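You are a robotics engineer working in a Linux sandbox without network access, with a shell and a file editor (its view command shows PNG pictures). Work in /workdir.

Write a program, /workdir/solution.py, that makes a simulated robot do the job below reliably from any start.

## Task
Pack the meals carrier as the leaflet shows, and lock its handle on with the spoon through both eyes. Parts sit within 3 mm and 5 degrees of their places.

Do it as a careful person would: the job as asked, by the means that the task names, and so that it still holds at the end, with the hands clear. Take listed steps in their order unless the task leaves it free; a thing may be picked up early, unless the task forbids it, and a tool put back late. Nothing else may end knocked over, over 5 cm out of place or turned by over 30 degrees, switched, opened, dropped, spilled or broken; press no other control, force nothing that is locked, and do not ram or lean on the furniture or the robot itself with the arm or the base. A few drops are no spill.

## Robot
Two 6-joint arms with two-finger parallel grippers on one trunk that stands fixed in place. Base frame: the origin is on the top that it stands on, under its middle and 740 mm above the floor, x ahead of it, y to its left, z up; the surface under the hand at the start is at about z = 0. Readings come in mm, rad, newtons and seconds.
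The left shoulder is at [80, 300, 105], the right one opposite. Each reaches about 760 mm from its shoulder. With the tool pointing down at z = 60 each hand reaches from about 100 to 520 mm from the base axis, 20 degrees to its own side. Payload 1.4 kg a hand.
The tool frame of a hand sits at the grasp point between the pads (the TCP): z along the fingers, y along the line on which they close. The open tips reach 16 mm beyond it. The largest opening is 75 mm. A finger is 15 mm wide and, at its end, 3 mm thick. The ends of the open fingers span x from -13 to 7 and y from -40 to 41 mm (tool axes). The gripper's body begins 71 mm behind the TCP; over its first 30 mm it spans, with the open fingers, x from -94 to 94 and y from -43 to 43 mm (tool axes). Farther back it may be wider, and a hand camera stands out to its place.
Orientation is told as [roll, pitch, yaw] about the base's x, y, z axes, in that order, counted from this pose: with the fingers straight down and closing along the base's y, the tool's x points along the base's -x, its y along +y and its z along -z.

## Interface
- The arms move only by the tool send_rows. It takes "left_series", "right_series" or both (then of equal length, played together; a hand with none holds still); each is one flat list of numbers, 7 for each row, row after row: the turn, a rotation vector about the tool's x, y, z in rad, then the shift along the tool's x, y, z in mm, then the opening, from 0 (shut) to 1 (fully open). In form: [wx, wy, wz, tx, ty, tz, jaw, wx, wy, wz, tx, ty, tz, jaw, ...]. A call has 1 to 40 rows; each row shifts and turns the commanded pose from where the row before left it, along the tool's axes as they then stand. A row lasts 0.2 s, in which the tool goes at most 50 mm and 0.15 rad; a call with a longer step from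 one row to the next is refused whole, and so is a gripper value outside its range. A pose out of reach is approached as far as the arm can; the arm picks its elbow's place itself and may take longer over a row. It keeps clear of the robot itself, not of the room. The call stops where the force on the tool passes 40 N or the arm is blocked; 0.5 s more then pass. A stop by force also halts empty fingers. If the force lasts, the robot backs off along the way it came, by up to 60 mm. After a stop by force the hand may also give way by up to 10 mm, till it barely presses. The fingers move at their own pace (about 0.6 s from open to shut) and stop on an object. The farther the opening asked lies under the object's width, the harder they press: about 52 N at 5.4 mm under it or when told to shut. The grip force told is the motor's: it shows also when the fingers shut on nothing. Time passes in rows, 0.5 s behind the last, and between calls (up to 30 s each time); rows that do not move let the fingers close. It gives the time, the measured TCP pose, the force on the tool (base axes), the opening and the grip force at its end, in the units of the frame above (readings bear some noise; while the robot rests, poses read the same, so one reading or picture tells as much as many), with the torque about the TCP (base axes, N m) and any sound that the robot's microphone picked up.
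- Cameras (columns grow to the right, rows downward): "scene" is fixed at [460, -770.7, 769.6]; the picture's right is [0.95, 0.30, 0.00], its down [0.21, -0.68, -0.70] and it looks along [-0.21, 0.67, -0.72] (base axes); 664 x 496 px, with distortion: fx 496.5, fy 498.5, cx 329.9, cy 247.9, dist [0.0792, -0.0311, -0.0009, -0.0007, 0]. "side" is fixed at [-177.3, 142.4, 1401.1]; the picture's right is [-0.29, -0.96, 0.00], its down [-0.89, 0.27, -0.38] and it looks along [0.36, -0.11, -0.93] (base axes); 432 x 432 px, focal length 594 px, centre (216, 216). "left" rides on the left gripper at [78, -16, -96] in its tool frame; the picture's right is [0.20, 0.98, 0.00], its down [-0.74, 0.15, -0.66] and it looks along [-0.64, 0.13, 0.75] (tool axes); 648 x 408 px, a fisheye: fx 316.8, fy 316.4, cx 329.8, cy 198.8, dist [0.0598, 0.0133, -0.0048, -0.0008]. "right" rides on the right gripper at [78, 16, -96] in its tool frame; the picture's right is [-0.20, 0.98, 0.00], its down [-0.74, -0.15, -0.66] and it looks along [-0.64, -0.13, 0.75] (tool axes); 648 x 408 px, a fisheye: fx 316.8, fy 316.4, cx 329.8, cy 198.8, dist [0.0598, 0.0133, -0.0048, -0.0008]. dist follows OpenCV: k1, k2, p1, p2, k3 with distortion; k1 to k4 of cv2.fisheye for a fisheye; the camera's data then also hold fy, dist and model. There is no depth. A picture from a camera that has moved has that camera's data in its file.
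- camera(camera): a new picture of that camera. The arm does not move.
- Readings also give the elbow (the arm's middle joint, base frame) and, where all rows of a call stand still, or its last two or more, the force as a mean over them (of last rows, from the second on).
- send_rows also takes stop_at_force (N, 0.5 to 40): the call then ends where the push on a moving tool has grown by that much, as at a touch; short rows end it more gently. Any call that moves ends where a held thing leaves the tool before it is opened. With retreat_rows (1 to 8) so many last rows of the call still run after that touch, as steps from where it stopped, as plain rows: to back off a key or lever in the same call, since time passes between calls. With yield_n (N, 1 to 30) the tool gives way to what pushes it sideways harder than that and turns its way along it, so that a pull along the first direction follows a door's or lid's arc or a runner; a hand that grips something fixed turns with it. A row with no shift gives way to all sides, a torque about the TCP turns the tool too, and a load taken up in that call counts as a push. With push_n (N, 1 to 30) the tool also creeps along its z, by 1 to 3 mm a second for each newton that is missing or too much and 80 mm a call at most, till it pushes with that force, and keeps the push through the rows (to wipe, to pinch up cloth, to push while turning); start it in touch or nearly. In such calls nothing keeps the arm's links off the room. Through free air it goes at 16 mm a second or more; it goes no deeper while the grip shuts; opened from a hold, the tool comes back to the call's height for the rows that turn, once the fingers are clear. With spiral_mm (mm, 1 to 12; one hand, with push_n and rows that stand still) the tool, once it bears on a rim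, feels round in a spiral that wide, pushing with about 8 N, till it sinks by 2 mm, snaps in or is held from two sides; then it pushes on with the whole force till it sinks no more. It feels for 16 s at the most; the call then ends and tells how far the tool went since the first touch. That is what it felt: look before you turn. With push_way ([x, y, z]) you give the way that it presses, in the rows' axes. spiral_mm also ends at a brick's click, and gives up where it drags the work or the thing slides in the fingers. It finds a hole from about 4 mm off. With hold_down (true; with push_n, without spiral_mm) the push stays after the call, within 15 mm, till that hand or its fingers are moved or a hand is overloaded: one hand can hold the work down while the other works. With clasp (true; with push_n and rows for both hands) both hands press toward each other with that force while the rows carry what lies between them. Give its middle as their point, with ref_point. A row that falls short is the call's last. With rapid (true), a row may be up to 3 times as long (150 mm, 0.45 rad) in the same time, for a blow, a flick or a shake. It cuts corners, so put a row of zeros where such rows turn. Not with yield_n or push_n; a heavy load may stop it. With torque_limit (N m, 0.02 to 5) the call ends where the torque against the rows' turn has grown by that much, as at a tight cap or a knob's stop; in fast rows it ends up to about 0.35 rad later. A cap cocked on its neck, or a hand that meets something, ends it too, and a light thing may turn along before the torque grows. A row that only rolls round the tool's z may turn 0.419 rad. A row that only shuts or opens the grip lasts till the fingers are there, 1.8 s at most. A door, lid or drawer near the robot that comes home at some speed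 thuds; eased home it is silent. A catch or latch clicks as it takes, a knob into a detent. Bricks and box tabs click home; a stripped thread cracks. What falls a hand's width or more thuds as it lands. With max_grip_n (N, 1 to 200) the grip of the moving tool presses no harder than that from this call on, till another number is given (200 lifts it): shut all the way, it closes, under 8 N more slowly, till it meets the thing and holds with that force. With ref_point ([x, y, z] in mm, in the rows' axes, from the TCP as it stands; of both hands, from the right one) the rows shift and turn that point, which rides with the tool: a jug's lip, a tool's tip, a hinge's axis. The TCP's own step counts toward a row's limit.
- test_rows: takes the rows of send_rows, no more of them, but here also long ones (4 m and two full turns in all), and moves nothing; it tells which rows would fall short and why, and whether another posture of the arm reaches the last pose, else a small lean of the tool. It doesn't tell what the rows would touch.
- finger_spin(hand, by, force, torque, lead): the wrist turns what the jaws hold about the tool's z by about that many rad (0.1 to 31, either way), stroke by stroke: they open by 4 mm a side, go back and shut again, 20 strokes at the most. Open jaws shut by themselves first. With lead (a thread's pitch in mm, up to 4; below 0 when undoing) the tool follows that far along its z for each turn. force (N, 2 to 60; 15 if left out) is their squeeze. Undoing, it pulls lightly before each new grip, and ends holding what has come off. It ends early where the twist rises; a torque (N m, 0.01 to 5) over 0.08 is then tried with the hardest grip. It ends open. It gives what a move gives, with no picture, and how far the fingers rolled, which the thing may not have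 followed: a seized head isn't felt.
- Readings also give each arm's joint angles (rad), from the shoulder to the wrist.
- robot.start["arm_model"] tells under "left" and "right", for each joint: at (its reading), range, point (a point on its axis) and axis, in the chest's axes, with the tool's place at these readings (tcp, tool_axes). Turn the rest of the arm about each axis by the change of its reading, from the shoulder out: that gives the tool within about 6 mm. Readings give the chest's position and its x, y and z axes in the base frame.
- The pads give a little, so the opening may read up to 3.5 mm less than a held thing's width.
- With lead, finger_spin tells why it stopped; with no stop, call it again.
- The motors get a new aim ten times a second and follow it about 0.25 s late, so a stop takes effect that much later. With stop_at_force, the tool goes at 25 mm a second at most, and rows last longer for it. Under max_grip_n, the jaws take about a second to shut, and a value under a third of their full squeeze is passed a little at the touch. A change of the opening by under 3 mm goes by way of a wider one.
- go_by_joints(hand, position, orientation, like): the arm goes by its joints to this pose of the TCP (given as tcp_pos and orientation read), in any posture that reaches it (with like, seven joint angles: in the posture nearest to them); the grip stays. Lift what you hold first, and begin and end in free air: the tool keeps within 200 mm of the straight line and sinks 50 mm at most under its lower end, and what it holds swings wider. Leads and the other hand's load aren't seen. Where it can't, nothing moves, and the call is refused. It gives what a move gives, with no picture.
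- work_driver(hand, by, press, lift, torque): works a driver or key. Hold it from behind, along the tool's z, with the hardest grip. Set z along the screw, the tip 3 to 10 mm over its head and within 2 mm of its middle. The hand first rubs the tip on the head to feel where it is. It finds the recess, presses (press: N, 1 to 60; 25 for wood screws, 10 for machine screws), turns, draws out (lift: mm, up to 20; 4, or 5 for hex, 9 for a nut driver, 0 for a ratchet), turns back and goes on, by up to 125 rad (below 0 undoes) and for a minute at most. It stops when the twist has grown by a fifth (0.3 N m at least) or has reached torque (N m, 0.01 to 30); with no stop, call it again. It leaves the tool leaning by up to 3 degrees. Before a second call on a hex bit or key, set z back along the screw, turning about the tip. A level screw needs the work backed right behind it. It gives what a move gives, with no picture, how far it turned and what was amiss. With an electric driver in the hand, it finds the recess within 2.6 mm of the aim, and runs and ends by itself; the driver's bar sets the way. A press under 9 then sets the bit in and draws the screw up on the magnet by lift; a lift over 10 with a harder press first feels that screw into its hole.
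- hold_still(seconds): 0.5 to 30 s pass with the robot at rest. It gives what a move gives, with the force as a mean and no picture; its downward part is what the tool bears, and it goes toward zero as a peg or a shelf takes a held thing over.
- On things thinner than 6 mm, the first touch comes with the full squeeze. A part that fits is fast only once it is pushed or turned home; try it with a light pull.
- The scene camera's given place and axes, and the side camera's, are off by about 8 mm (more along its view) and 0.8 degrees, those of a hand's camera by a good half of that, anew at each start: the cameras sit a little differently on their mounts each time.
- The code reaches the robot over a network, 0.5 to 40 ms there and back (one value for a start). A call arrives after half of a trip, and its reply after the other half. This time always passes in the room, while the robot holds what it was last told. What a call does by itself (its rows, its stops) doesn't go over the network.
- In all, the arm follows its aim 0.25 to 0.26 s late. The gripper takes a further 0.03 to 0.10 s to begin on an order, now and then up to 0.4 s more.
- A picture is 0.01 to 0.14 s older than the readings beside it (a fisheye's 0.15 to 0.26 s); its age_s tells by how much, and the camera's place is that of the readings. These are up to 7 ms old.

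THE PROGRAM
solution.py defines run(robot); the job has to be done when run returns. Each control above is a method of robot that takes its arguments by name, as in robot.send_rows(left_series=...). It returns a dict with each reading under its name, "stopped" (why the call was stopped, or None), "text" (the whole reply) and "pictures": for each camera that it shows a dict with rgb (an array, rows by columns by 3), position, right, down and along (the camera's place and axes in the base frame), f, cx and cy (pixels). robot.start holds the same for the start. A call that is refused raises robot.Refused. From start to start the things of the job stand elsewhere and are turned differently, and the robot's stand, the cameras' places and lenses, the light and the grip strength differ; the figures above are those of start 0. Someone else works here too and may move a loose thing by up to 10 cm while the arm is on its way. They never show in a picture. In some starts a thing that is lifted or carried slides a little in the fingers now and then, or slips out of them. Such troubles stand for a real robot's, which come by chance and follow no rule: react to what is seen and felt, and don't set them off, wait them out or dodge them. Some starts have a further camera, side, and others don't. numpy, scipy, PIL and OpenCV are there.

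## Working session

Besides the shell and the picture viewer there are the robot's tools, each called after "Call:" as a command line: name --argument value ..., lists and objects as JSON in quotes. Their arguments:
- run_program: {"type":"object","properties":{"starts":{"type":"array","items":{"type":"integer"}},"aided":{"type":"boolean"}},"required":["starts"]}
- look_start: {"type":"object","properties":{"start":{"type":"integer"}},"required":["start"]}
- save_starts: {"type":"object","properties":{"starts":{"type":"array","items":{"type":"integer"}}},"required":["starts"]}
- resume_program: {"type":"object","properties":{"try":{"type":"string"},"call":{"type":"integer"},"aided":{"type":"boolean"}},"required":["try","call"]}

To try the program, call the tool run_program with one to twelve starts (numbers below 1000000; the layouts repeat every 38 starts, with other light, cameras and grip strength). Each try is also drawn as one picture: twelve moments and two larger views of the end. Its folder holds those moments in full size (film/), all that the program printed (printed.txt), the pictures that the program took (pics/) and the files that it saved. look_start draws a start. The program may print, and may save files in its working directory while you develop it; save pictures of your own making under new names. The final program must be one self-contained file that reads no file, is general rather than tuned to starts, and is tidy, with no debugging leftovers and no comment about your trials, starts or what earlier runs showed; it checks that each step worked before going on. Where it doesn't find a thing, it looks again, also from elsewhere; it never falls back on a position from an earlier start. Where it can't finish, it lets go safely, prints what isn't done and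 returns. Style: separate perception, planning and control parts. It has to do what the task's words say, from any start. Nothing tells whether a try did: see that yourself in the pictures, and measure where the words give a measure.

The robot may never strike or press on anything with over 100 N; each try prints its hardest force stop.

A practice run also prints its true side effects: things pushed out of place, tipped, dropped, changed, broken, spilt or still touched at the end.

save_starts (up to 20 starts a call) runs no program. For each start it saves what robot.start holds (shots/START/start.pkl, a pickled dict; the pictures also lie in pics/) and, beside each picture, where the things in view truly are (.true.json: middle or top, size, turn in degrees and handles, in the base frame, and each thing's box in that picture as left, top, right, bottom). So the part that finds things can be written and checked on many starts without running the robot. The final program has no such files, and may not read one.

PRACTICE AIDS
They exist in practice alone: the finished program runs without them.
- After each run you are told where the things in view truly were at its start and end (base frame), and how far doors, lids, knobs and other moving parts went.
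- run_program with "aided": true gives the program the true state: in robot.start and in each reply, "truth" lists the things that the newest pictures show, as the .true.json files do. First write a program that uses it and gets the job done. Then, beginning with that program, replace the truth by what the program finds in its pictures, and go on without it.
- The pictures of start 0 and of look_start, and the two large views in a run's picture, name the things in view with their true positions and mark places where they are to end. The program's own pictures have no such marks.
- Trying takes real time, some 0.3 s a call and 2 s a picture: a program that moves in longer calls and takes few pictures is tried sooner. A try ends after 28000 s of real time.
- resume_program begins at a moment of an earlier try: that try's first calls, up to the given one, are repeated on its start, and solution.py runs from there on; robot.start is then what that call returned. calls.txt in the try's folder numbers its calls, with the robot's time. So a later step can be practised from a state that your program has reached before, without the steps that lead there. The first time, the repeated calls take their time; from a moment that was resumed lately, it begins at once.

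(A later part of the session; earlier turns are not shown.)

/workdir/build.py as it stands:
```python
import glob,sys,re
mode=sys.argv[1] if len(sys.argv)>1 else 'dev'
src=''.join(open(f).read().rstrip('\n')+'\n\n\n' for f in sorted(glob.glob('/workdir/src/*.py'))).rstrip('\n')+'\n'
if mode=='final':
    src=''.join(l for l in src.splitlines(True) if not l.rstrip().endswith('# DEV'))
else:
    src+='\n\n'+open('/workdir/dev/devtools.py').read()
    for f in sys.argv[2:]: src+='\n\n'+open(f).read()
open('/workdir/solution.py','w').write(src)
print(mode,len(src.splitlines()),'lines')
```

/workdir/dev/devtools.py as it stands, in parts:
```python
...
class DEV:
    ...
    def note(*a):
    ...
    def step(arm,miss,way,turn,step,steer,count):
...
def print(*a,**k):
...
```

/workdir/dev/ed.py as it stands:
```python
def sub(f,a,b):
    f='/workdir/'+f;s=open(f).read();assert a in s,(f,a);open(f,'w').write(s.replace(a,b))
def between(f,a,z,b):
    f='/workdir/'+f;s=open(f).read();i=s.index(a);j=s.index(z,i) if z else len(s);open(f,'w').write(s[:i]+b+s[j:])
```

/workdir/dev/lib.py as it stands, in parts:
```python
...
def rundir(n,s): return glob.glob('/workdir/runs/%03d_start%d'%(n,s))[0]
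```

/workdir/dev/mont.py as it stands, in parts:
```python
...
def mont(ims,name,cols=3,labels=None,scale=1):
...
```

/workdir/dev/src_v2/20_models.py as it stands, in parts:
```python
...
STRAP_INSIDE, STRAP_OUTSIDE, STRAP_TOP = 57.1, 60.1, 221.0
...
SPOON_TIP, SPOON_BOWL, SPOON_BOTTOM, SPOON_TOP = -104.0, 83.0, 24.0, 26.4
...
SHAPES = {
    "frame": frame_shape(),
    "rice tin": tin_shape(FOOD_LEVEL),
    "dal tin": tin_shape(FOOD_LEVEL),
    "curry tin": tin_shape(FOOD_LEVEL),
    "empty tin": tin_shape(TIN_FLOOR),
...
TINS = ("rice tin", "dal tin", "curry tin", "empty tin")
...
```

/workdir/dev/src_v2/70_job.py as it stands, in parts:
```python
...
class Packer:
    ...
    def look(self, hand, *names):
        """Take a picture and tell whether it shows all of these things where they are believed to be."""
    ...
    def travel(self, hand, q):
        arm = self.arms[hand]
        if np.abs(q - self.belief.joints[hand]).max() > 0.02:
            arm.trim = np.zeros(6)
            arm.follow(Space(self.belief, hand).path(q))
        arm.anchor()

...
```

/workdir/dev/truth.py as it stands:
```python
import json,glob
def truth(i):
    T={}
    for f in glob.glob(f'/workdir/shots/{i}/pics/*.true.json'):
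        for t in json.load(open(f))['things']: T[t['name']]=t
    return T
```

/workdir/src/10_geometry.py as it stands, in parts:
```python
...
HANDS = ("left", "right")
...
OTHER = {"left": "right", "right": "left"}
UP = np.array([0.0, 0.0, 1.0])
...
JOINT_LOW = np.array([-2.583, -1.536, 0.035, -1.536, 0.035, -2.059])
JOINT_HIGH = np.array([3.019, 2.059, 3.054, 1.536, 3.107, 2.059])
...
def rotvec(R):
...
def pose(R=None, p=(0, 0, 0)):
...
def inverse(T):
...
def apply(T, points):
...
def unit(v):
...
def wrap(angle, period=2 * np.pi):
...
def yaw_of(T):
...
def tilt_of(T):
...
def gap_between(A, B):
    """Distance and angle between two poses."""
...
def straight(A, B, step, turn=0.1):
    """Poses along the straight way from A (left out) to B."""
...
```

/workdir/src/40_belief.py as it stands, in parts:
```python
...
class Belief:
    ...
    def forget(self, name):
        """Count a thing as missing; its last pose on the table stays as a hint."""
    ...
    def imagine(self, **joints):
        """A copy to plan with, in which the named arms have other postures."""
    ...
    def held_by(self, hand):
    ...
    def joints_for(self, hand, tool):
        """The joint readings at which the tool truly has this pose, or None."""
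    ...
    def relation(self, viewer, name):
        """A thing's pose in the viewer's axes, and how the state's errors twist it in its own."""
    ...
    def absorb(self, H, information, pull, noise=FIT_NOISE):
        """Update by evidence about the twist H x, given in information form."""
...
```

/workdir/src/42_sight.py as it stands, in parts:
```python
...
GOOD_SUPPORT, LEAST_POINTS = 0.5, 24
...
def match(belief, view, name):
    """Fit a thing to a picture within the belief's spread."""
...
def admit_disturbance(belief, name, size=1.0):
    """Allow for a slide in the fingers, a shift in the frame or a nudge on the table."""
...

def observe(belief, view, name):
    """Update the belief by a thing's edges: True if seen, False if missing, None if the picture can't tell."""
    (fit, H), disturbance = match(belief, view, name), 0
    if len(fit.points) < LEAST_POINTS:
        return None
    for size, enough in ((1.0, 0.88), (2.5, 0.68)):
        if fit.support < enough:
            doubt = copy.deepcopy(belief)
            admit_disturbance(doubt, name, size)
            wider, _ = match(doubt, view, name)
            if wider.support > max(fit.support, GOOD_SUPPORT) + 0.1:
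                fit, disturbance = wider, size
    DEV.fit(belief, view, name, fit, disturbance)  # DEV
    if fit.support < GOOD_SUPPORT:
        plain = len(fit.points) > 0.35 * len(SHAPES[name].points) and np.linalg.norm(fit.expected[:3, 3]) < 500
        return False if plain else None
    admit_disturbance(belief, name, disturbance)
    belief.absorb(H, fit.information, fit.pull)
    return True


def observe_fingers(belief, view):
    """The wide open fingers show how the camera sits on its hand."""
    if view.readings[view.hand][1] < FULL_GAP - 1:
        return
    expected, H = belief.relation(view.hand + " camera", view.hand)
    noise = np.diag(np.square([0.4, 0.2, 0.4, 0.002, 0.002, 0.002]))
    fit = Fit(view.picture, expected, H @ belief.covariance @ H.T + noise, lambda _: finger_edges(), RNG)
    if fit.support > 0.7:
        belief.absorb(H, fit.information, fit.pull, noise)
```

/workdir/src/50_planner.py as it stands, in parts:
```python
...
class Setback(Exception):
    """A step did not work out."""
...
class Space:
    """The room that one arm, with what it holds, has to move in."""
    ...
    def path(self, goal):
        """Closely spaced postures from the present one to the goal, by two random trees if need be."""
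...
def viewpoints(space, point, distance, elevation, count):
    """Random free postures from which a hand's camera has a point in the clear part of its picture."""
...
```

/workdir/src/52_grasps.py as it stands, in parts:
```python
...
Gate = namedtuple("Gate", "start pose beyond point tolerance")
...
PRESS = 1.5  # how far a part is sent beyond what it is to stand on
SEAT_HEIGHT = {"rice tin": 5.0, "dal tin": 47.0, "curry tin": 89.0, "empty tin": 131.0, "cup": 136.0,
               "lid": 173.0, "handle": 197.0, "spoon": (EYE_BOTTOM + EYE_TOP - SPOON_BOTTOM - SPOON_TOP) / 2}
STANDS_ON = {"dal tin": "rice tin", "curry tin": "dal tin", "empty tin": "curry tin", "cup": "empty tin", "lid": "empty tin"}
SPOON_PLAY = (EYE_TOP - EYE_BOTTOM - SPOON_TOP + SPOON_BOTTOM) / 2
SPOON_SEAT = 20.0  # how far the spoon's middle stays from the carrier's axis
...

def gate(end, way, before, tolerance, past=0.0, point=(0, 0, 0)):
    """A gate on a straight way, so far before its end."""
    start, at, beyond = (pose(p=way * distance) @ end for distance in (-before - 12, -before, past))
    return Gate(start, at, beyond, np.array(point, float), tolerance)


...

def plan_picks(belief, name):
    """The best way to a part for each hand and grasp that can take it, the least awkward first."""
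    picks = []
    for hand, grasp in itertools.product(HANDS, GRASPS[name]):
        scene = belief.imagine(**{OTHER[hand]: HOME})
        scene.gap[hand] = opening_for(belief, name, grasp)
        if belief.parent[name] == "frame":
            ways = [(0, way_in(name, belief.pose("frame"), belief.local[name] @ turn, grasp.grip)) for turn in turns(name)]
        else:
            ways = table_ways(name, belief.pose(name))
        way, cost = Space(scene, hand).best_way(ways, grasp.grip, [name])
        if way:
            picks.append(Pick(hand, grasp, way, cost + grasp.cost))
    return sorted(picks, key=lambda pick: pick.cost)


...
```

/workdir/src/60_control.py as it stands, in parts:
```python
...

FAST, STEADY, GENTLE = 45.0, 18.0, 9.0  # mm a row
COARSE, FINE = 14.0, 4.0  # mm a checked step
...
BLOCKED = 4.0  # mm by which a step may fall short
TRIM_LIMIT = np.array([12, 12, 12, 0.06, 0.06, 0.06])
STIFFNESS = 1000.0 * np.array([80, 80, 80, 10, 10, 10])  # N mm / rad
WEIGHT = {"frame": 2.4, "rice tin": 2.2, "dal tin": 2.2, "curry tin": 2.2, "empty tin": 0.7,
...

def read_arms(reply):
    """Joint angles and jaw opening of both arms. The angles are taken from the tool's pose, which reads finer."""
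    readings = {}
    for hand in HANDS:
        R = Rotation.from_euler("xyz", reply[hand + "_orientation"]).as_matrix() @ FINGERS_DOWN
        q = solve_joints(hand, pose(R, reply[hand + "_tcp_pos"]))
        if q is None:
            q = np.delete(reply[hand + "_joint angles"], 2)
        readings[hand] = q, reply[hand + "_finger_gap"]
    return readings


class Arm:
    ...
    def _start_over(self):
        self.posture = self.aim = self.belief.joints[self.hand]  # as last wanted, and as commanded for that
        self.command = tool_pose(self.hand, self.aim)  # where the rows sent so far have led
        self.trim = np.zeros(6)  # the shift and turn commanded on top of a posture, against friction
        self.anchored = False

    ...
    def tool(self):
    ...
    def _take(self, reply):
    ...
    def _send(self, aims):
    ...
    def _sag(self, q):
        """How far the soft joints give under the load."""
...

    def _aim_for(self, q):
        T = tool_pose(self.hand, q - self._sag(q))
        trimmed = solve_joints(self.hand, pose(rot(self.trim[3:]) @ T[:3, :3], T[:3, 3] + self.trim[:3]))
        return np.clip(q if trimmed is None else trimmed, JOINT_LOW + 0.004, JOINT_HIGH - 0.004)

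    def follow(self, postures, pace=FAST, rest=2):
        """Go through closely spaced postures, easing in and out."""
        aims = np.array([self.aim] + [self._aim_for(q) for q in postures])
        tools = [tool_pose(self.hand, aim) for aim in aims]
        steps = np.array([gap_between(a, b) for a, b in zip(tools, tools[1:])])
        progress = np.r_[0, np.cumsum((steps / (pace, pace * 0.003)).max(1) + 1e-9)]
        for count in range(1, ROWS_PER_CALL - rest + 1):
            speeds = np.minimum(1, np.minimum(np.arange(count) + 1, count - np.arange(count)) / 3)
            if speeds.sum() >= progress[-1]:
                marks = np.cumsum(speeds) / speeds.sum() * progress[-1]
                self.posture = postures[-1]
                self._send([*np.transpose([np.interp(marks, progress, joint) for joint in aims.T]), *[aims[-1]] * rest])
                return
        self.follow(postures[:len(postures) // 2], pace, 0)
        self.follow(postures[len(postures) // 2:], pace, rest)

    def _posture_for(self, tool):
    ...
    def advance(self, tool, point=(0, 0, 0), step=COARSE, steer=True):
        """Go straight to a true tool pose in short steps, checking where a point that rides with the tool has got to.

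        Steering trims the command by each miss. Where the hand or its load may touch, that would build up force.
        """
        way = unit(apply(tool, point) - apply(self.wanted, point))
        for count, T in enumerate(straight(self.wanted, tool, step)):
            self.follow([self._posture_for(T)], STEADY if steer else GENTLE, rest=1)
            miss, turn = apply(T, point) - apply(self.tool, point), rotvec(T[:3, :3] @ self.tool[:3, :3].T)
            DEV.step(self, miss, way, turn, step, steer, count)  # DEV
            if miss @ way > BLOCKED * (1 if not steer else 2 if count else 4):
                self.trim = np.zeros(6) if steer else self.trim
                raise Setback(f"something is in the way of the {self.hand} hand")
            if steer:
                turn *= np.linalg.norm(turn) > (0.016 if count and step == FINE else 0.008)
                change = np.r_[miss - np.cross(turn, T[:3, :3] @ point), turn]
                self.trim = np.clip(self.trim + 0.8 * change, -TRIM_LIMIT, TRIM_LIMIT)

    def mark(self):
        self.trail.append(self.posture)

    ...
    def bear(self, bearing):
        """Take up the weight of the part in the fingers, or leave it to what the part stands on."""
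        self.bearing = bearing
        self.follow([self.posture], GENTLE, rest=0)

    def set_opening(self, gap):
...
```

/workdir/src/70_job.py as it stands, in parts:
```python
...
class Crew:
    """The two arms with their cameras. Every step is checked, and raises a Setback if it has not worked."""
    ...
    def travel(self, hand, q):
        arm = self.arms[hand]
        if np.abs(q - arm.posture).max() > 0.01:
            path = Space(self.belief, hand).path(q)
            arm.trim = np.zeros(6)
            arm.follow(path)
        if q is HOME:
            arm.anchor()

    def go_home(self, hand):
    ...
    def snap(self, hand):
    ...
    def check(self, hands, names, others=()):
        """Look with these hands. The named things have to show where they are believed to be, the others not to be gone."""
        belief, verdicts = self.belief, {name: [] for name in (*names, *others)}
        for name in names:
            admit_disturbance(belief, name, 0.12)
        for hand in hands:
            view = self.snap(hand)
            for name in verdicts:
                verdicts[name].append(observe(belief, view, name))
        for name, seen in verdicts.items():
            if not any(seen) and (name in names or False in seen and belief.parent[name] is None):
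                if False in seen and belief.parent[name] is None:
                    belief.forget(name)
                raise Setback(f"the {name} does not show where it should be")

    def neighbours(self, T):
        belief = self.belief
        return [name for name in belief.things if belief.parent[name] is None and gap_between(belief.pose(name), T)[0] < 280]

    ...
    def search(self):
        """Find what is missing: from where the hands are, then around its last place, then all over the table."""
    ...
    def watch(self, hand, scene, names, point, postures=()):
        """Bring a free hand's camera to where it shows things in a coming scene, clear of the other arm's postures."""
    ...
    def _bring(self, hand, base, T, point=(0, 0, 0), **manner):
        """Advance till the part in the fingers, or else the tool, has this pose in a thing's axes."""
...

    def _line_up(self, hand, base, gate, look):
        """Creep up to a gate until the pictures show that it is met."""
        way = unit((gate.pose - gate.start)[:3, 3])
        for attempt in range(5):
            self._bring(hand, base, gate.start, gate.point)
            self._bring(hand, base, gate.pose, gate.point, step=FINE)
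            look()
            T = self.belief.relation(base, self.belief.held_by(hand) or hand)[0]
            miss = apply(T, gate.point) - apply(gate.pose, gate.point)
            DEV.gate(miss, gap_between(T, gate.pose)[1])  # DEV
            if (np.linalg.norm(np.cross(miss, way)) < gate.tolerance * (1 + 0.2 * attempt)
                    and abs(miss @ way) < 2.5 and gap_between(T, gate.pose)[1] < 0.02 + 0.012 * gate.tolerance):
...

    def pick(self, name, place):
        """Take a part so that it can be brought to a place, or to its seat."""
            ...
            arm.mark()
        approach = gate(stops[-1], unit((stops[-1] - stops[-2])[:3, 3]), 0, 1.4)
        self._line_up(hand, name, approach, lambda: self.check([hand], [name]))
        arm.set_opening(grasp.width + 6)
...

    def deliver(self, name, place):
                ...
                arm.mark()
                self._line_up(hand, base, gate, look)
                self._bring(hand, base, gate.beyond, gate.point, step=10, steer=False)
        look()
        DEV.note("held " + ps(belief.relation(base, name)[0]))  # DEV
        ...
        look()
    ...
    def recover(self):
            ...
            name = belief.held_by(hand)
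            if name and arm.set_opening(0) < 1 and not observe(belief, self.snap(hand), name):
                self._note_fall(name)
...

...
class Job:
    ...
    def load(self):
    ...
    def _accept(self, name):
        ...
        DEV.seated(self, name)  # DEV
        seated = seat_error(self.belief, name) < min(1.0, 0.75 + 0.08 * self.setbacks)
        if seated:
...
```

View /workdir/dev/a.png

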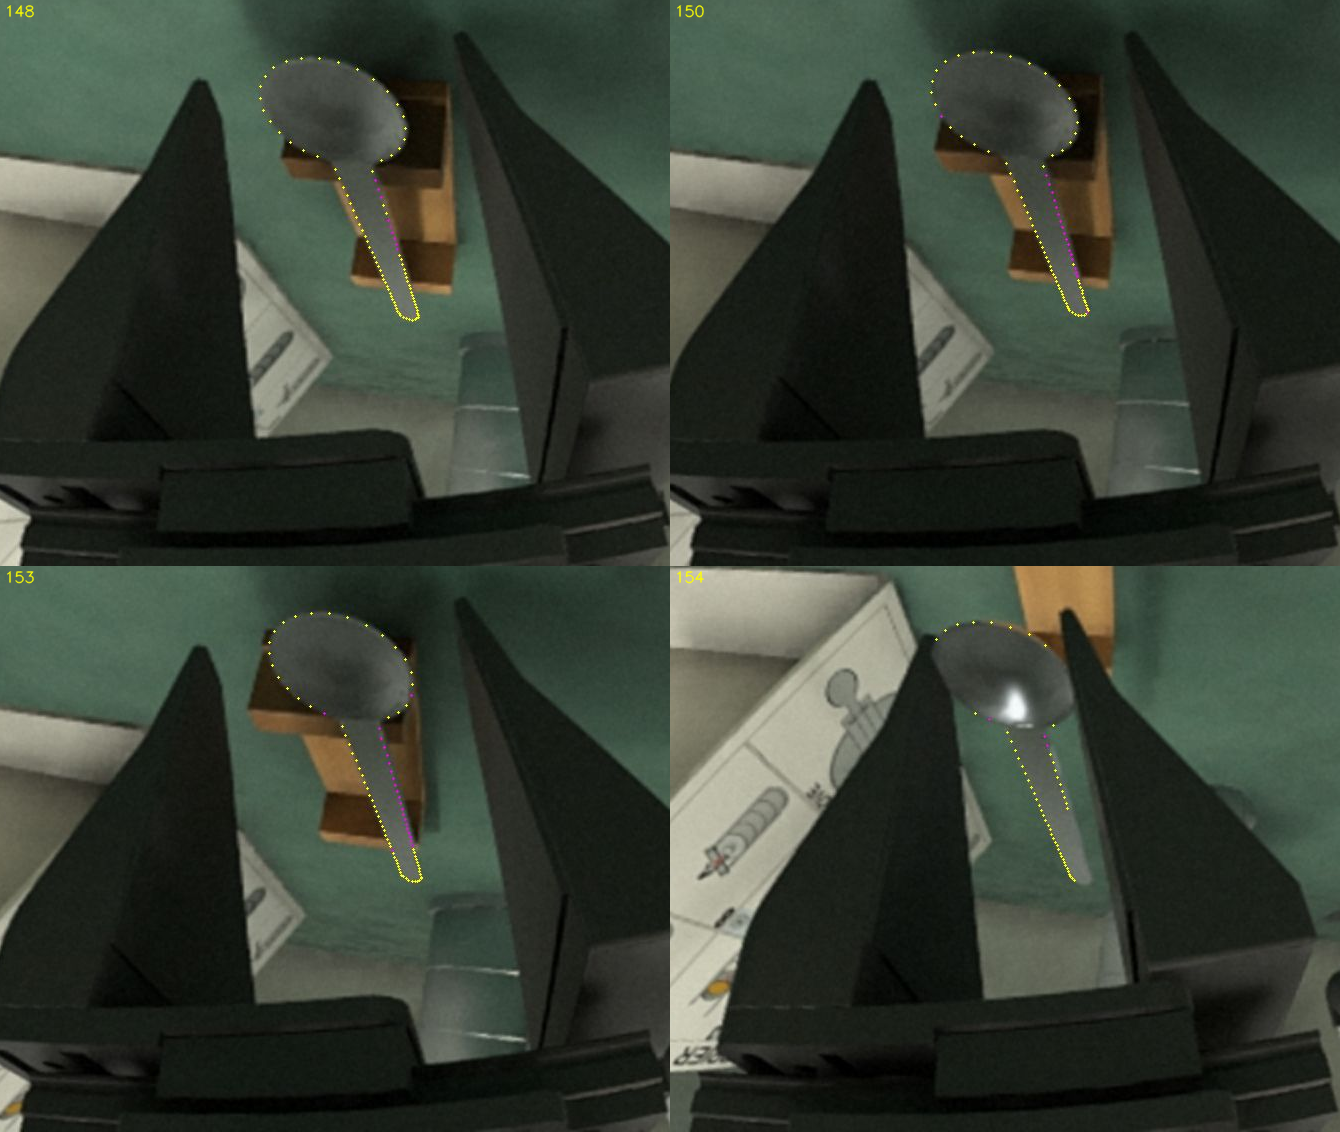

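```bash
cd /workdir && awk '$1>=763 && $1<=800' runs/015_start38/trace.txt | cut -c1-140; cat > dev/t.py <<'E'
exec(open('/workdir/dev/lib.py').read())
log,steps,fits,gates=pickle.load(open(rundir(15,38)+'/log.pkl','rb'))
for l in log:
    if 770<l[0]<797 and l[1]=='left': print(round(l[0],1),l[2].round(3),(1e3*(l[3]-l[2])).round(0))
import json
print([t for t in json.load(open(glob.glob('/workdir/shots/0/pics/*scene.true.json')[0])) if 'spoon' in t['name']])
E
python dev/t.py
```

```text
 763 left grip 36.7
 765       step l 14 S [-0. -0.  1.] miss [0.9 0.6 6.9] turn 15 trim [-0.8 -0.2 -2.4]
 766       step l 14 S [-0. -0.  1.] miss [ 1.1 -0.5  1.2] turn 3 trim [-0.1  0.2  3.1]
 768       step l 14 S [-0. -0.  1.] miss [ 1.  -0.5  0.4] turn 4 trim [ 0.8 -0.2  4.1]
 769       step l 14 S [-0. -0.  1.] miss [-0.1 -0.3  0.2] turn 6 trim [ 1.6 -0.5  4.4]
 770       step l 14 S [-0. -0.  1.] miss [-0.7  0.2 -0.3] turn 6 trim [ 1.5 -0.7  4.6]
 772       step l 14 S [-0. -0.  1.] miss [0.3 0.3 0.6] turn 7 trim [ 1.  -0.5  4.3]
 772    #109 l lid       n78 sup 0.84 z0.4 d 0.9/0.1 W[547.8 277.5 78.6 | 0.2 -0.3 y-0.3] 
 772 cost 0.3
 782    #110 l lid       n80 sup 0.92 z2.2 d 0.6/0.7 [2.1 -1.3 234.7 | 0.1 -0.8 y-89.7] 
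 782    #110 l frame     n100 sup 0.89 z0.4 d 0.6/0.0 W[361.0 8.5 0.1 | -0.1 0.0 y65.8] 
 782    #110 l empty tin n114 sup 0.73 z0.9 d 0.3/0.1 [0.3 -0.6 131.4 | 0.0 -0.1 y-20.1] 
 782    #111 r lid       n67 sup 0.85 z1.2 d 1.0/0.2 [2.8 -0.4 233.9 | -0.1 -0.8 y-89.5] 
 782    #111 r frame     n99 sup 0.83 z1.1 d 3.3/5.3 W[363.9 8.4 -0.0 | 0.0 0.0 y60.5] DIST1.0
 782    #111 r empty tin n68 sup 0.80 z4.2 d 4.2/0.4 [-0.4 3.3 131.3 | -0.3 0.0 y-19.8] 
 784       step l 14 S [-0.8  0.4 -0.5] miss [-0.2  0.1  1.6] turn 7 trim [0. 0. 0.]
 785       step l 14 S [-0. -0. -1.] miss [ 0.8  1.4 -3.1] turn 6 trim [-0.2  0.1  1.3]
 786       step l 4 S [ 0.  0. -1.] miss [-0.9  0.1  2. ] turn 10 trim [ 0.5  1.2 -1.2]
 787       step l 4 S [ 0.  0. -1.] miss [0.  0.  0.9] turn 4 trim [-0.3  1.5  0.4]
 788       step l 4 S [ 0.  0. -1.] miss [ 0.6 -0.7 -0.1] turn 4 trim [-0.3  1.5  1.1]
 788       step l 4 S [ 0.  0. -1.] miss [-0.4  0.4 -0.8] turn 5 trim [0.2 0.9 1. ]
 788    #112 l lid       n80 sup 0.91 z0.6 d 0.3/0.1 [0.2 -1.2 224.8 | 0.0 0.2 y-90.3] 
 788    #112 l frame     n99 sup 0.88 z5.8 d 2.1/4.8 W[362.7 8.9 0.1 | -0.0 0.1 y65.4] 
 788    #112 l empty tin n113 sup 0.83 z0.9 d 0.2/0.1 [0.5 -0.8 131.4 | 0.1 -0.2 y-20.0] 
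 788    #113 r lid       n72 sup 0.87 z1.6 d 0.9/0.1 [-2.2 0.5 224.6 | -0.1 0.1 y-95.1] 
 788    #113 r frame     n104 sup 0.71 z2.2 d 0.5/0.4 W[360.7 8.0 -0.4 | 0.2 0.1 y64.4] 
 788    #113 r empty tin n70 sup 0.76 z1.3 d 0.5/0.1 [0.4 -0.2 131.3 | -0.0 -0.2 y-20.0] 
 788   gate [-1.6  0.7  0.7] 85
 791       step l 14 S [0.1 0.1 1. ] miss [-0.2 -1.2 -2.1] turn 17 trim [-0.2  1.2  0.3]
 792       step l 4 S [-0. -0. -1.] miss [-0.9 -0.7 -1.3] turn 3 trim [-0.2 -0.1 -1.3]
 792       step l 4 S [-0. -0. -1.] miss [0.6 0.9 3.9] turn 10 trim [-0.9 -0.6 -2.3]
 793       step l 4 S [-0. -0. -1.] miss [ 0.4 -0.1  0.9] turn 10 trim [-0.4  0.1  0.7]
 794       step l 4 S [-0. -0. -1.] miss [ 0.4 -0.5 -0.4] turn 11 trim [-0.1 -0.   1.5]
 794    #114 l lid       n80 sup 0.89 z0.2 d 0.1/0.1 [0.6 0.3 224.4 | 0.1 -0.6 y-89.7] 
 794    #114 l frame     n98 sup 0.89 z1.1 d 0.7/0.8 W[361.0 7.5 0.2 | -0.0 0.0 y65.3] 
 794    #114 l empty tin n111 sup 0.85 z0.8 d 0.2/0.1 [0.2 -0.7 131.4 | 0.0 -0.0 y-20.0] 
 794    #115 r lid       n69 sup 0.87 z1.3 d 0.8/0.1 [1.7 -0.1 224.3 | -0.0 -0.6 y-90.4] 
 794    #115 r frame     n99 sup 0.85 z1.3 d 5.2/4.9 W[366.1 6.5 -0.0 | 0.1 0.0 y60.5] DIST1.0
 794    #115 r empty tin n68 sup 0.75 z5.4 d 5.6/0.5 [-0.2 4.9 131.3 | -0.2 0.0 y-19.5] 
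 794   gate [0.4 0.5 0.2] 69
 796       step l 14 S [-0. -0.  1.] miss [ 0.6  0.8 -0.3] turn 7 trim [ 0.2 -0.4  1.1]
 797       step l 4 S [-0. -0. -1.] miss [ 0.   0.8 -0.6] turn 5 trim [0.7 0.2 0.9]
 798       step l 4 S [-0. -0. -1.] miss [-0.3  0.7  1.8] turn 11 trim [0.7 0.8 0.4]
 799       step l 4 S [-0. -0. -1.] miss [-0.2 -0.5  1. ] turn 10 trim [0.5 1.4 1.9]
 800       step l 4 S [-0. -0. -1.] miss [-0.  -0.2  0.1] turn 10 trim [0.3 1.  2.7]
 800    #116 l lid       n78 sup 0.91 z0.2 d 0.1/0.0 [0.4 -0.3 223.9 | -0.2 -0.3 y-89.6] 
 800    #116 l frame     n95 sup 0.91 z5.1 d 1.2/4.3 W[362.3 7.2 -0.1 | -0.0 0.2 y65.2] 
 800    #116 l empty tin n112 sup 0.85 z0.4 d 0.1/0.0 [0.4 -0.6 131.4 | 0.0 -0.1 y-20.0] 
 800    #117 r lid       n72 sup 0.90 z0.8 d 0.4/0.1 [-0.3 0.5 223.9 | -0.4 -0.4 y-93.9] 
 800    #117 r frame     n102 sup 0.71 z2.0 d 0.2/0.5 W[361.4 7.4 -0.2 | 0.2 0.0 y64.3] 
 800    #117 r empty tin n69 sup 0.79 z1.4 d 0.5/0.1 [0.3 -0.2 131.4 | -0.0 -0.1 y-20.0] 
 800   gate [-0.2  0.8 -0.1] 64
770.4 [0.04 0.46 1.45 0.62 1.59 0.08] [-2. 13.  4. 11. -2.  1.]
771.7 [0.04 0.45 1.41 0.67 1.59 0.08] [-1. 11.  9.  8. -2.  0.]
775.2 [0.79 0.31 0.95 1.3  1.76 0.36] [-5.  1. 21. -3.  1.  3.]
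784.0 [0.78 0.27 1.01 1.25 1.71 0.28] [1. 7. 4. 9. 4. 5.]
784.9 [0.78 0.27 1.01 1.25 1.71 0.28] [ 6.  7. -8. 14.  6.  7.]
785.8 [0.78 0.26 1.06 1.22 1.7  0.27] [  4.  20. -18.  23.   5.   6.]
786.7 [0.78 0.24 1.09 1.2  1.7  0.27] [ 2. 14. -7. 15.  1.  2.]
787.6 [0.78 0.24 1.1  1.19 1.7  0.27] [ 2. 10. -4. 15.  1.  2.]
788.5 [0.78 0.23 1.12 1.18 1.7  0.27] [ 2. 13. -9. 16.  0.  1.]
790.6 [0.78 0.27 1.02 1.25 1.75 0.34] [-3. -3.  8.  2. -9. -7.]
791.5 [0.79 0.28 1.02 1.25 1.76 0.35] [ -6.   4.  -6.  12. -10.  -4.]
792.4 [0.79 0.27 1.05 1.23 1.76 0.35] [-3. 10. -1. 11. -8.  0.]
793.4 [0.79 0.27 1.05 1.23 1.76 0.35] [-3.  7.  4.  9. -7.  3.]
794.3 [0.79 0.27 1.07 1.22 1.76 0.35] [-3.  5.  4. 11. -7.  3.]
796.2 [0.78 0.28 1.   1.26 1.71 0.29] [ 3. -5. 22. -5.  3.  5.]Traceback (most recent call last):
  File "/workdir/dev/t.py", line 6, in <module>
    print([t for t in json.load(open(glob.glob('/workdir/shots/0/pics/*scene.true.json')[0])) if 'spoon' in t['name']])
                                                                                                            ~^^^^^^^^
TypeError: string indices must be integers, not 'str'
```

```bash
cd /workdir && export OMP_NUM_THREADS=1 OPENBLAS_NUM_THREADS=1 && cat > dev/t.py <<'E'
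exec(open('/workdir/dev/lib.py').read())
r=rundir(15,38)
ims=[cv2.imread(r+'/v%03d.jpg'%k)[...,::-1] for k in (111,113)]
mont(ims,'a.png',1,labels=[111,113])
import json
J=json.load(open(glob.glob('/workdir/shots/0/pics/*scene.true.json')[0]));print(J.keys())
print([t for t in list(J.values())[-1] if 'spoon' in t['name']])
E
python dev/t.py
```

```text
dict_keys(['time_s', 'things'])
[{'name': 'locking spoon', 'centre': [459.0, -272.0, 24.0], 'size': [208.0, 29.0, 7.0], 'yaw': -86.0, 'tilt': 0, 'foot_top_z': [20.0, 27.0], 'box': [402, 318, 425, 405]}, {'name': 'spoon rest', 'centre': [459.0, -270.0, 12.0], 'size': [120.0, 40.0, 24.0], 'yaw': -86.0, 'tilt': 0, 'foot_top_z': [0.0, 24.0], 'box': [400, 322, 433, 390]}]
```

View /workdir/dev/a.png

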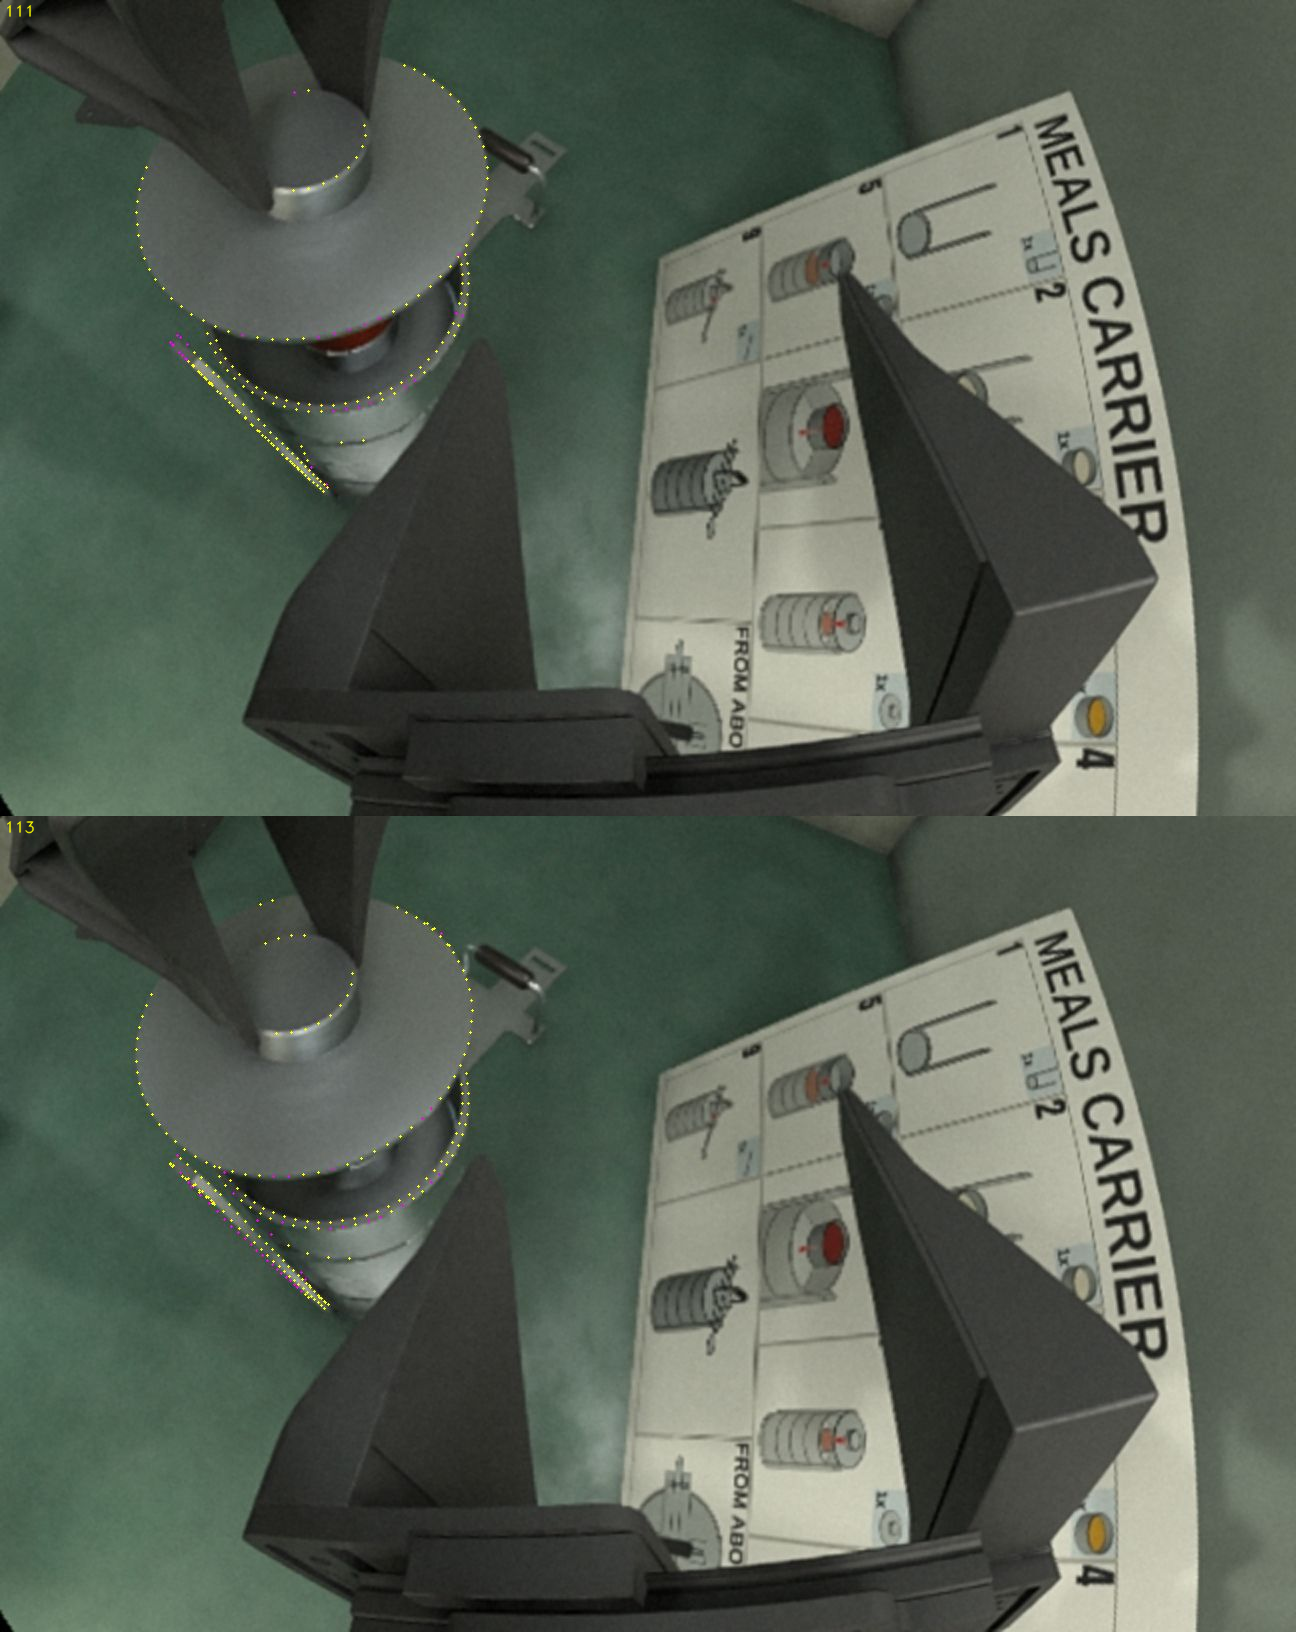

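```bash
cd /workdir && cp -r src dev/src_v3 && cat > dev/t.py <<'E'
exec(open('/workdir/dev/ed.py').read())
C='src/60_control.py'
between(C,'FAST, STEADY','STIFFNESS','''PACE = 45.0  # mm a row in free travel
COARSE, FINE = 14.0, 7.0  # mm a checked step
ROWS_PER_CALL = 40
SHORTFALL = 3.5  # mm by which a step may fall short
FRICTION = 1e-3 * np.array([2.2, 3.8, 4.2, 3.6, 3.3, 3.2])  # rad by which a moving joint trails its aim
TRIM_LIMIT = 0.04
''')
sub(C,'''def read_arms(''','''class Blocked(Setback):
    """Something is in the way of a hand or of its load."""


def read_arms(''')
sub(C,'''        self.trim = np.zeros(6)  # the shift and turn commanded on top of a posture, against friction
''','''        self.trim, self.trimmed = np.zeros(6), 0  # what the joints were found to fall short by, and over how many steps
''')
between(C,'    def _aim_for','        aims = np.array([self.aim]','''    def _aim_for(self, q):
        return np.clip(q - self._sag(q) + self.trim, JOINT_LOW + 0.004, JOINT_HIGH - 0.004)

    def follow(self, postures, rest=2):
        """Travel through closely spaced postures, easing in and out."""
        self.trim, self.trimmed = np.zeros(6), 0
''')
sub(C,'(pace, pace * 0.003)','(PACE, PACE * 0.003)')
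sub(C,'// 2], pace, 0)','// 2], 0)')
sub(C,'// 2:], pace, rest)','// 2:], rest)')
between(C,'        for count, T in enumerate(straight(self.wanted','    def mark','''        for T in straight(self.wanted, tool, step + 0.5):
            self.posture = q = self._posture_for(T)
            self._send([self._aim_for(q + np.clip(2 * (q - self.belief.joints[self.hand]), -FRICTION, FRICTION))] * 2)
            miss = apply(T, point) - apply(self.tool, point)
            DEV.step(self, miss, way, rotvec(T[:3, :3] @ self.tool[:3, :3].T), step, steer, self.trimmed)  # DEV
            if miss @ way > SHORTFALL * (1 if not steer else 2 if self.trimmed else 5):
                raise Blocked(f"something is in the way of the {self.hand} hand")
            if steer:
                self.trimmed += 1
                change = max(0.4, 0.9 / self.trimmed) * (q - self.belief.joints[self.hand])
                self.trim = np.clip(self.trim + change, -TRIM_LIMIT, TRIM_LIMIT)

''')
sub(C,'''        self.bearing = bearing
        self.follow([self.posture], GENTLE, rest=0)
''','''        before, self.bearing, self.trimmed = self._sag(self.posture), bearing, 0
        self._send([self.aim + share * (before - self._sag(self.posture)) for share in (0.5, 1)])
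''')
S='src/42_sight.py'
between(S,'def observe(belief','def observe_fingers','''def explain(belief, views, name, disturbance):
    """Fit a thing to views in turn, allowing for a disturbance: the mean support, the fits and the belief after them."""
    trial, fits = copy.deepcopy(belief), []
    admit_disturbance(trial, name, disturbance)
    for view in views:
        fit, H = match(trial, view, name)
        fit.dev = (trial.imagine(), view, name, fit, disturbance)  # DEV
        if len(fit.points) >= LEAST_POINTS:
            fits.append(fit)
            if fit.support > GOOD_SUPPORT:
                trial.absorb(H, fit.information, fit.pull)
    return sum(fit.support * len(fit.points) for fit in fits) / max(1, sum(len(fit.points) for fit in fits)), fits, trial


def observe(belief, views, name):
    """Update the belief by a thing's edges in views of one moment: True if seen, False if missing, None if they can't tell."""
    support, fits, after = explain(belief, views, name, 0)
    for size, enough in ((1.0, 0.88 if belief.parent[name] in HANDS else 0.75), (2.5, 0.66)):
        if fits and support < enough:
            wider = max((explain(belief, order, name, size) for order in itertools.permutations(views)), key=lambda e: e[0])
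            if wider[0] > max(support, GOOD_SUPPORT) + (0.08 if belief.parent[name] else 0.14):
                support, fits, after = wider
    [DEV.fit(*fit.dev) for fit in fits]  # DEV
    if any(fit.support > GOOD_SUPPORT for fit in fits):
        vars(belief).update(vars(after))
        return True
    plain = [len(fit.points) > 0.35 * len(SHAPES[name].points) and np.linalg.norm(fit.expected[:3, 3]) < 500 for fit in fits]
    return False if any(plain) else None


''')
sub('src/44_finder.py','observe(belief, view, name)','observe(belief, [view], name)')
J='src/70_job.py'
between(J,'        belief, verdicts = self.belief, {name','    def neighbours','''        belief, views = self.belief, [self.snap(hand) for hand in hands]
        for name in names:
            admit_disturbance(belief, name, 0.12)
        for name in (*names, *others):
            seen = observe(belief, views, name)
            gone = seen is False and belief.parent[name] is None
            if gone:
                belief.forget(name)
            if gone or name in names and not seen:
                raise Setback(f"the {name} does not show where it should be")

''')
between(J,'    def _line_up','    def pick','''    def _pass(self, hand, base, gate, look):
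        """Creep up to a gate until the pictures show that it is met, and go through it."""
        for attempt in range(6):
            self._bring(hand, base, gate.start, gate.point, steer=not attempt)
            self._bring(hand, base, gate.pose, gate.point, step=FINE)
            look()
            if gate_error(gate, self.belief.relation(base, self.belief.held_by(hand) or hand)[0]) < 1 + 0.2 * attempt:
                with contextlib.suppress(Blocked):
                    if gate.beyond is not None:
                        self._bring(hand, base, gate.beyond, gate.point, step=FINE, steer=False)
                    return
                DEV.note("  BLOCKED")  # DEV
        raise Setback(f"the {hand} hand does not come into line")

''')
sub(J,'''        approach = gate(stops[-1], unit((stops[-1] - stops[-2])[:3, 3]), 0, 1.4)
        self._line_up(''','''        approach = gate_before(stops[-1], unit((stops[-1] - stops[-2])[:3, 3]), 0, 1.6, None)
        self._pass(''')
sub(J,'''                self._line_up(hand, base, gate, look)
                self._bring(hand, base, gate.beyond, gate.point, step=10, steer=False)
''','''                self._pass(hand, base, gate, look)
''')
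sub(J,'observe(belief, self.snap(hand), name)','observe(belief, [self.snap(hand)], name)')
sub(J,'''            view = self.snap(hand)
            observe(belief, view, "frame")
            verdicts.append(observe(belief, view, name))''','''            views = [self.snap(hand)]
            observe(belief, views, "frame")
            verdicts.append(observe(belief, views, name))''')
G='src/52_grasps.py'
between(G,'def gate(end','def plan_picks','''def gate_before(end, way, before, tolerance, past=0.0, point=(0, 0, 0)):
    """A gate on a straight way, so far before its end. The way goes on so far past the end, or with None stops at the gate."""
    start, at, beyond = (None if far is None else pose(p=way * far) @ end for far in (-before - 14, -before, past))
    return Gate(start, at, beyond, np.array(point, float), np.array(tolerance))


def gate_error(gate, T):
    """How far a pose is from meeting a gate, as a share of what may be."""
    way, miss = unit((gate.pose - gate.start)[:3, 3]), apply(T, gate.point) - apply(gate.pose, gate.point)
    DEV.gate(miss, gap_between(T, gate.pose)[1])  # DEV
    return max(np.linalg.norm((miss - miss @ way * way) / gate.tolerance), abs(miss @ way) / 2.5,
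               gap_between(T, gate.pose)[1] / (0.02 + 0.01 * gate.tolerance.min()))


def passages(name, stops, base):
    """The gates on a part's way to the table or into the frame, in groups that one viewpoint can watch."""
    end = stops[-1]
    if base is None:
        return [[gate_before(end, -UP, 8, 3.0, PRESS)]]
    if name == "spoon":
        way, tip, eye = -end[:3, 0], (SPOON_TIP, 0, SPOON_TOP), (2.0, 2.0, 1.0)
        near, far = (x + 4 - SPOON_TIP - SPOON_SEAT for x in (STRAP_OUTSIDE, -STRAP_INSIDE))
        return [[gate_before(end, way, near, eye, 21 - near, tip)], [gate_before(end, way, far, eye, 0, tip)]]
    if name in TINS:
        between = gate_before(stops[1], unit((stops[1] - stops[0])[:3, 3]), 36, 2.2)
        return [[between, gate_before(end, -UP, 8, 1.0, PRESS)]]
    over_straps = STRAP_TOP + 3 - end[2, 3]
    if name == "lid":
        return [[gate_before(end, -UP, over_straps, 1.8, -36), gate_before(end, -UP, 7, 1.0, PRESS)]]
    return [[gate_before(end, -UP, over_straps if name == "handle" else 3, 0.9, PRESS)]]


def seat_error(belief, name):
    """How far a part in the frame is from its seat, on the axis and on the tin that bears it, as a share of what may be."""
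    T, below = belief.local[name], STANDS_ON.get(name)
    middles = [(0, 0), belief.local[below][:2, 3]] if below else [(SPOON_SEAT * np.sign(T[0, 0]) * (name == "spoon"), 0)]
    rise = T[2, 3] - SEAT_HEIGHT[name] + SPOON_PLAY * (name == "spoon")
    aside = np.linalg.norm(T[:2, 3] - np.array(middles), axis=1).max()
    turn = wrap(yaw_of(T), np.pi) if SHAPES[name].symmetry else 0
    return max(aside / 3, abs(rise) / 2.5, tilt_of(T) / (0.085 if name == "cup" else 0.045), abs(turn) / 0.085)


''')
sub(J,'min(1.0, 0.75 + 0.08 * self.setbacks)','min(1.0, 0.82 + 0.05 * self.setbacks)')
E
python dev/t.py && cat > dev/exp.py <<'E'
def _run(robot):
    c=Crew(robot);b=c.belief;c.search();R=[]
    h='left' if b.pose('leaflet')[1,3]>150 else 'right'
    P=apply(b.pose('leaflet'),(130,-96+150*.15,5+261*.15));n=b.pose('leaflet')[:3,:3]@unit(np.array([0,-261,150.]))
    try:
        c.go_home(OTHER[h]);Q=viewpoints(Space(b,h),P,(150,220),(0.3,1.0),60)
        for q in sorted(Q,key=lambda q:np.linalg.norm(b.imagine(**{h:q}).pose(h+' camera')[:3,3]-P-140*n))[:2]: c.travel(h,q);observe(b,[c.snap(h)],'leaflet')
        print('leaf',DEV.n)
    except Setback as e: print(e)
    for k,f in enumerate([8,16,200,30]*3):
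        hand,grasp,way,_=plan_picks(b,'spoon')[0];name='spoon'
        arm,planned=c.arms[hand],b.pose(name);stops=[inverse(planned)@T@grasp.grip for T in way]
        if k==0:
            c.go_home(OTHER[hand]);arm.opening=b.gap[hand]=grasp.opening;c.travel(hand,b.joints_for(hand,planned@stops[0]));c.check([hand],[name]);S=stops;H=hand
        stops=S;hand=H;arm=c.arms[H]
        c._pass(hand,name,gate_before(stops[-1],-UP,0,1.6,None),lambda:c.check([hand],[name]))
        arm.set_opening(grasp.width+6);arm.opening=0
        r=robot.send_rows(**{hand+'_series':[0]*21},max_grip_n=f);arm._take(r);g=[r[hand+'_finger_gap']]
        r=robot.hold_still(seconds=2);arm._take(r);g+=[r[hand+'_finger_gap'],r[hand+'_finger_force']]
        admit_disturbance(b,name);v=c.snap(hand);R.append((f,*g,DEV.n-1))
        arm.set_opening(grasp.opening);admit_disturbance(b,name);c.check([hand],[name])
    print(' '.join('%d:%.1f/%.1f/%.0f#%d'%r for r in R))
E
python build.py dev dev/exp.py && python -c "import solution"
```

```text
dev 2294 lines
```

```bash
cd /workdir && python - <<'E'
exec(open('/workdir/dev/ed.py').read())
sub('src/70_job.py','''            path = Space(self.belief, hand).path(q)
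            arm.trim = np.zeros(6)
            arm.follow(path)
''','''            arm.follow(Space(self.belief, hand).path(q))
''')
E
python build.py dev dev/exp.py && python -c "import solution"
```

```text
dev 2292 lines
```

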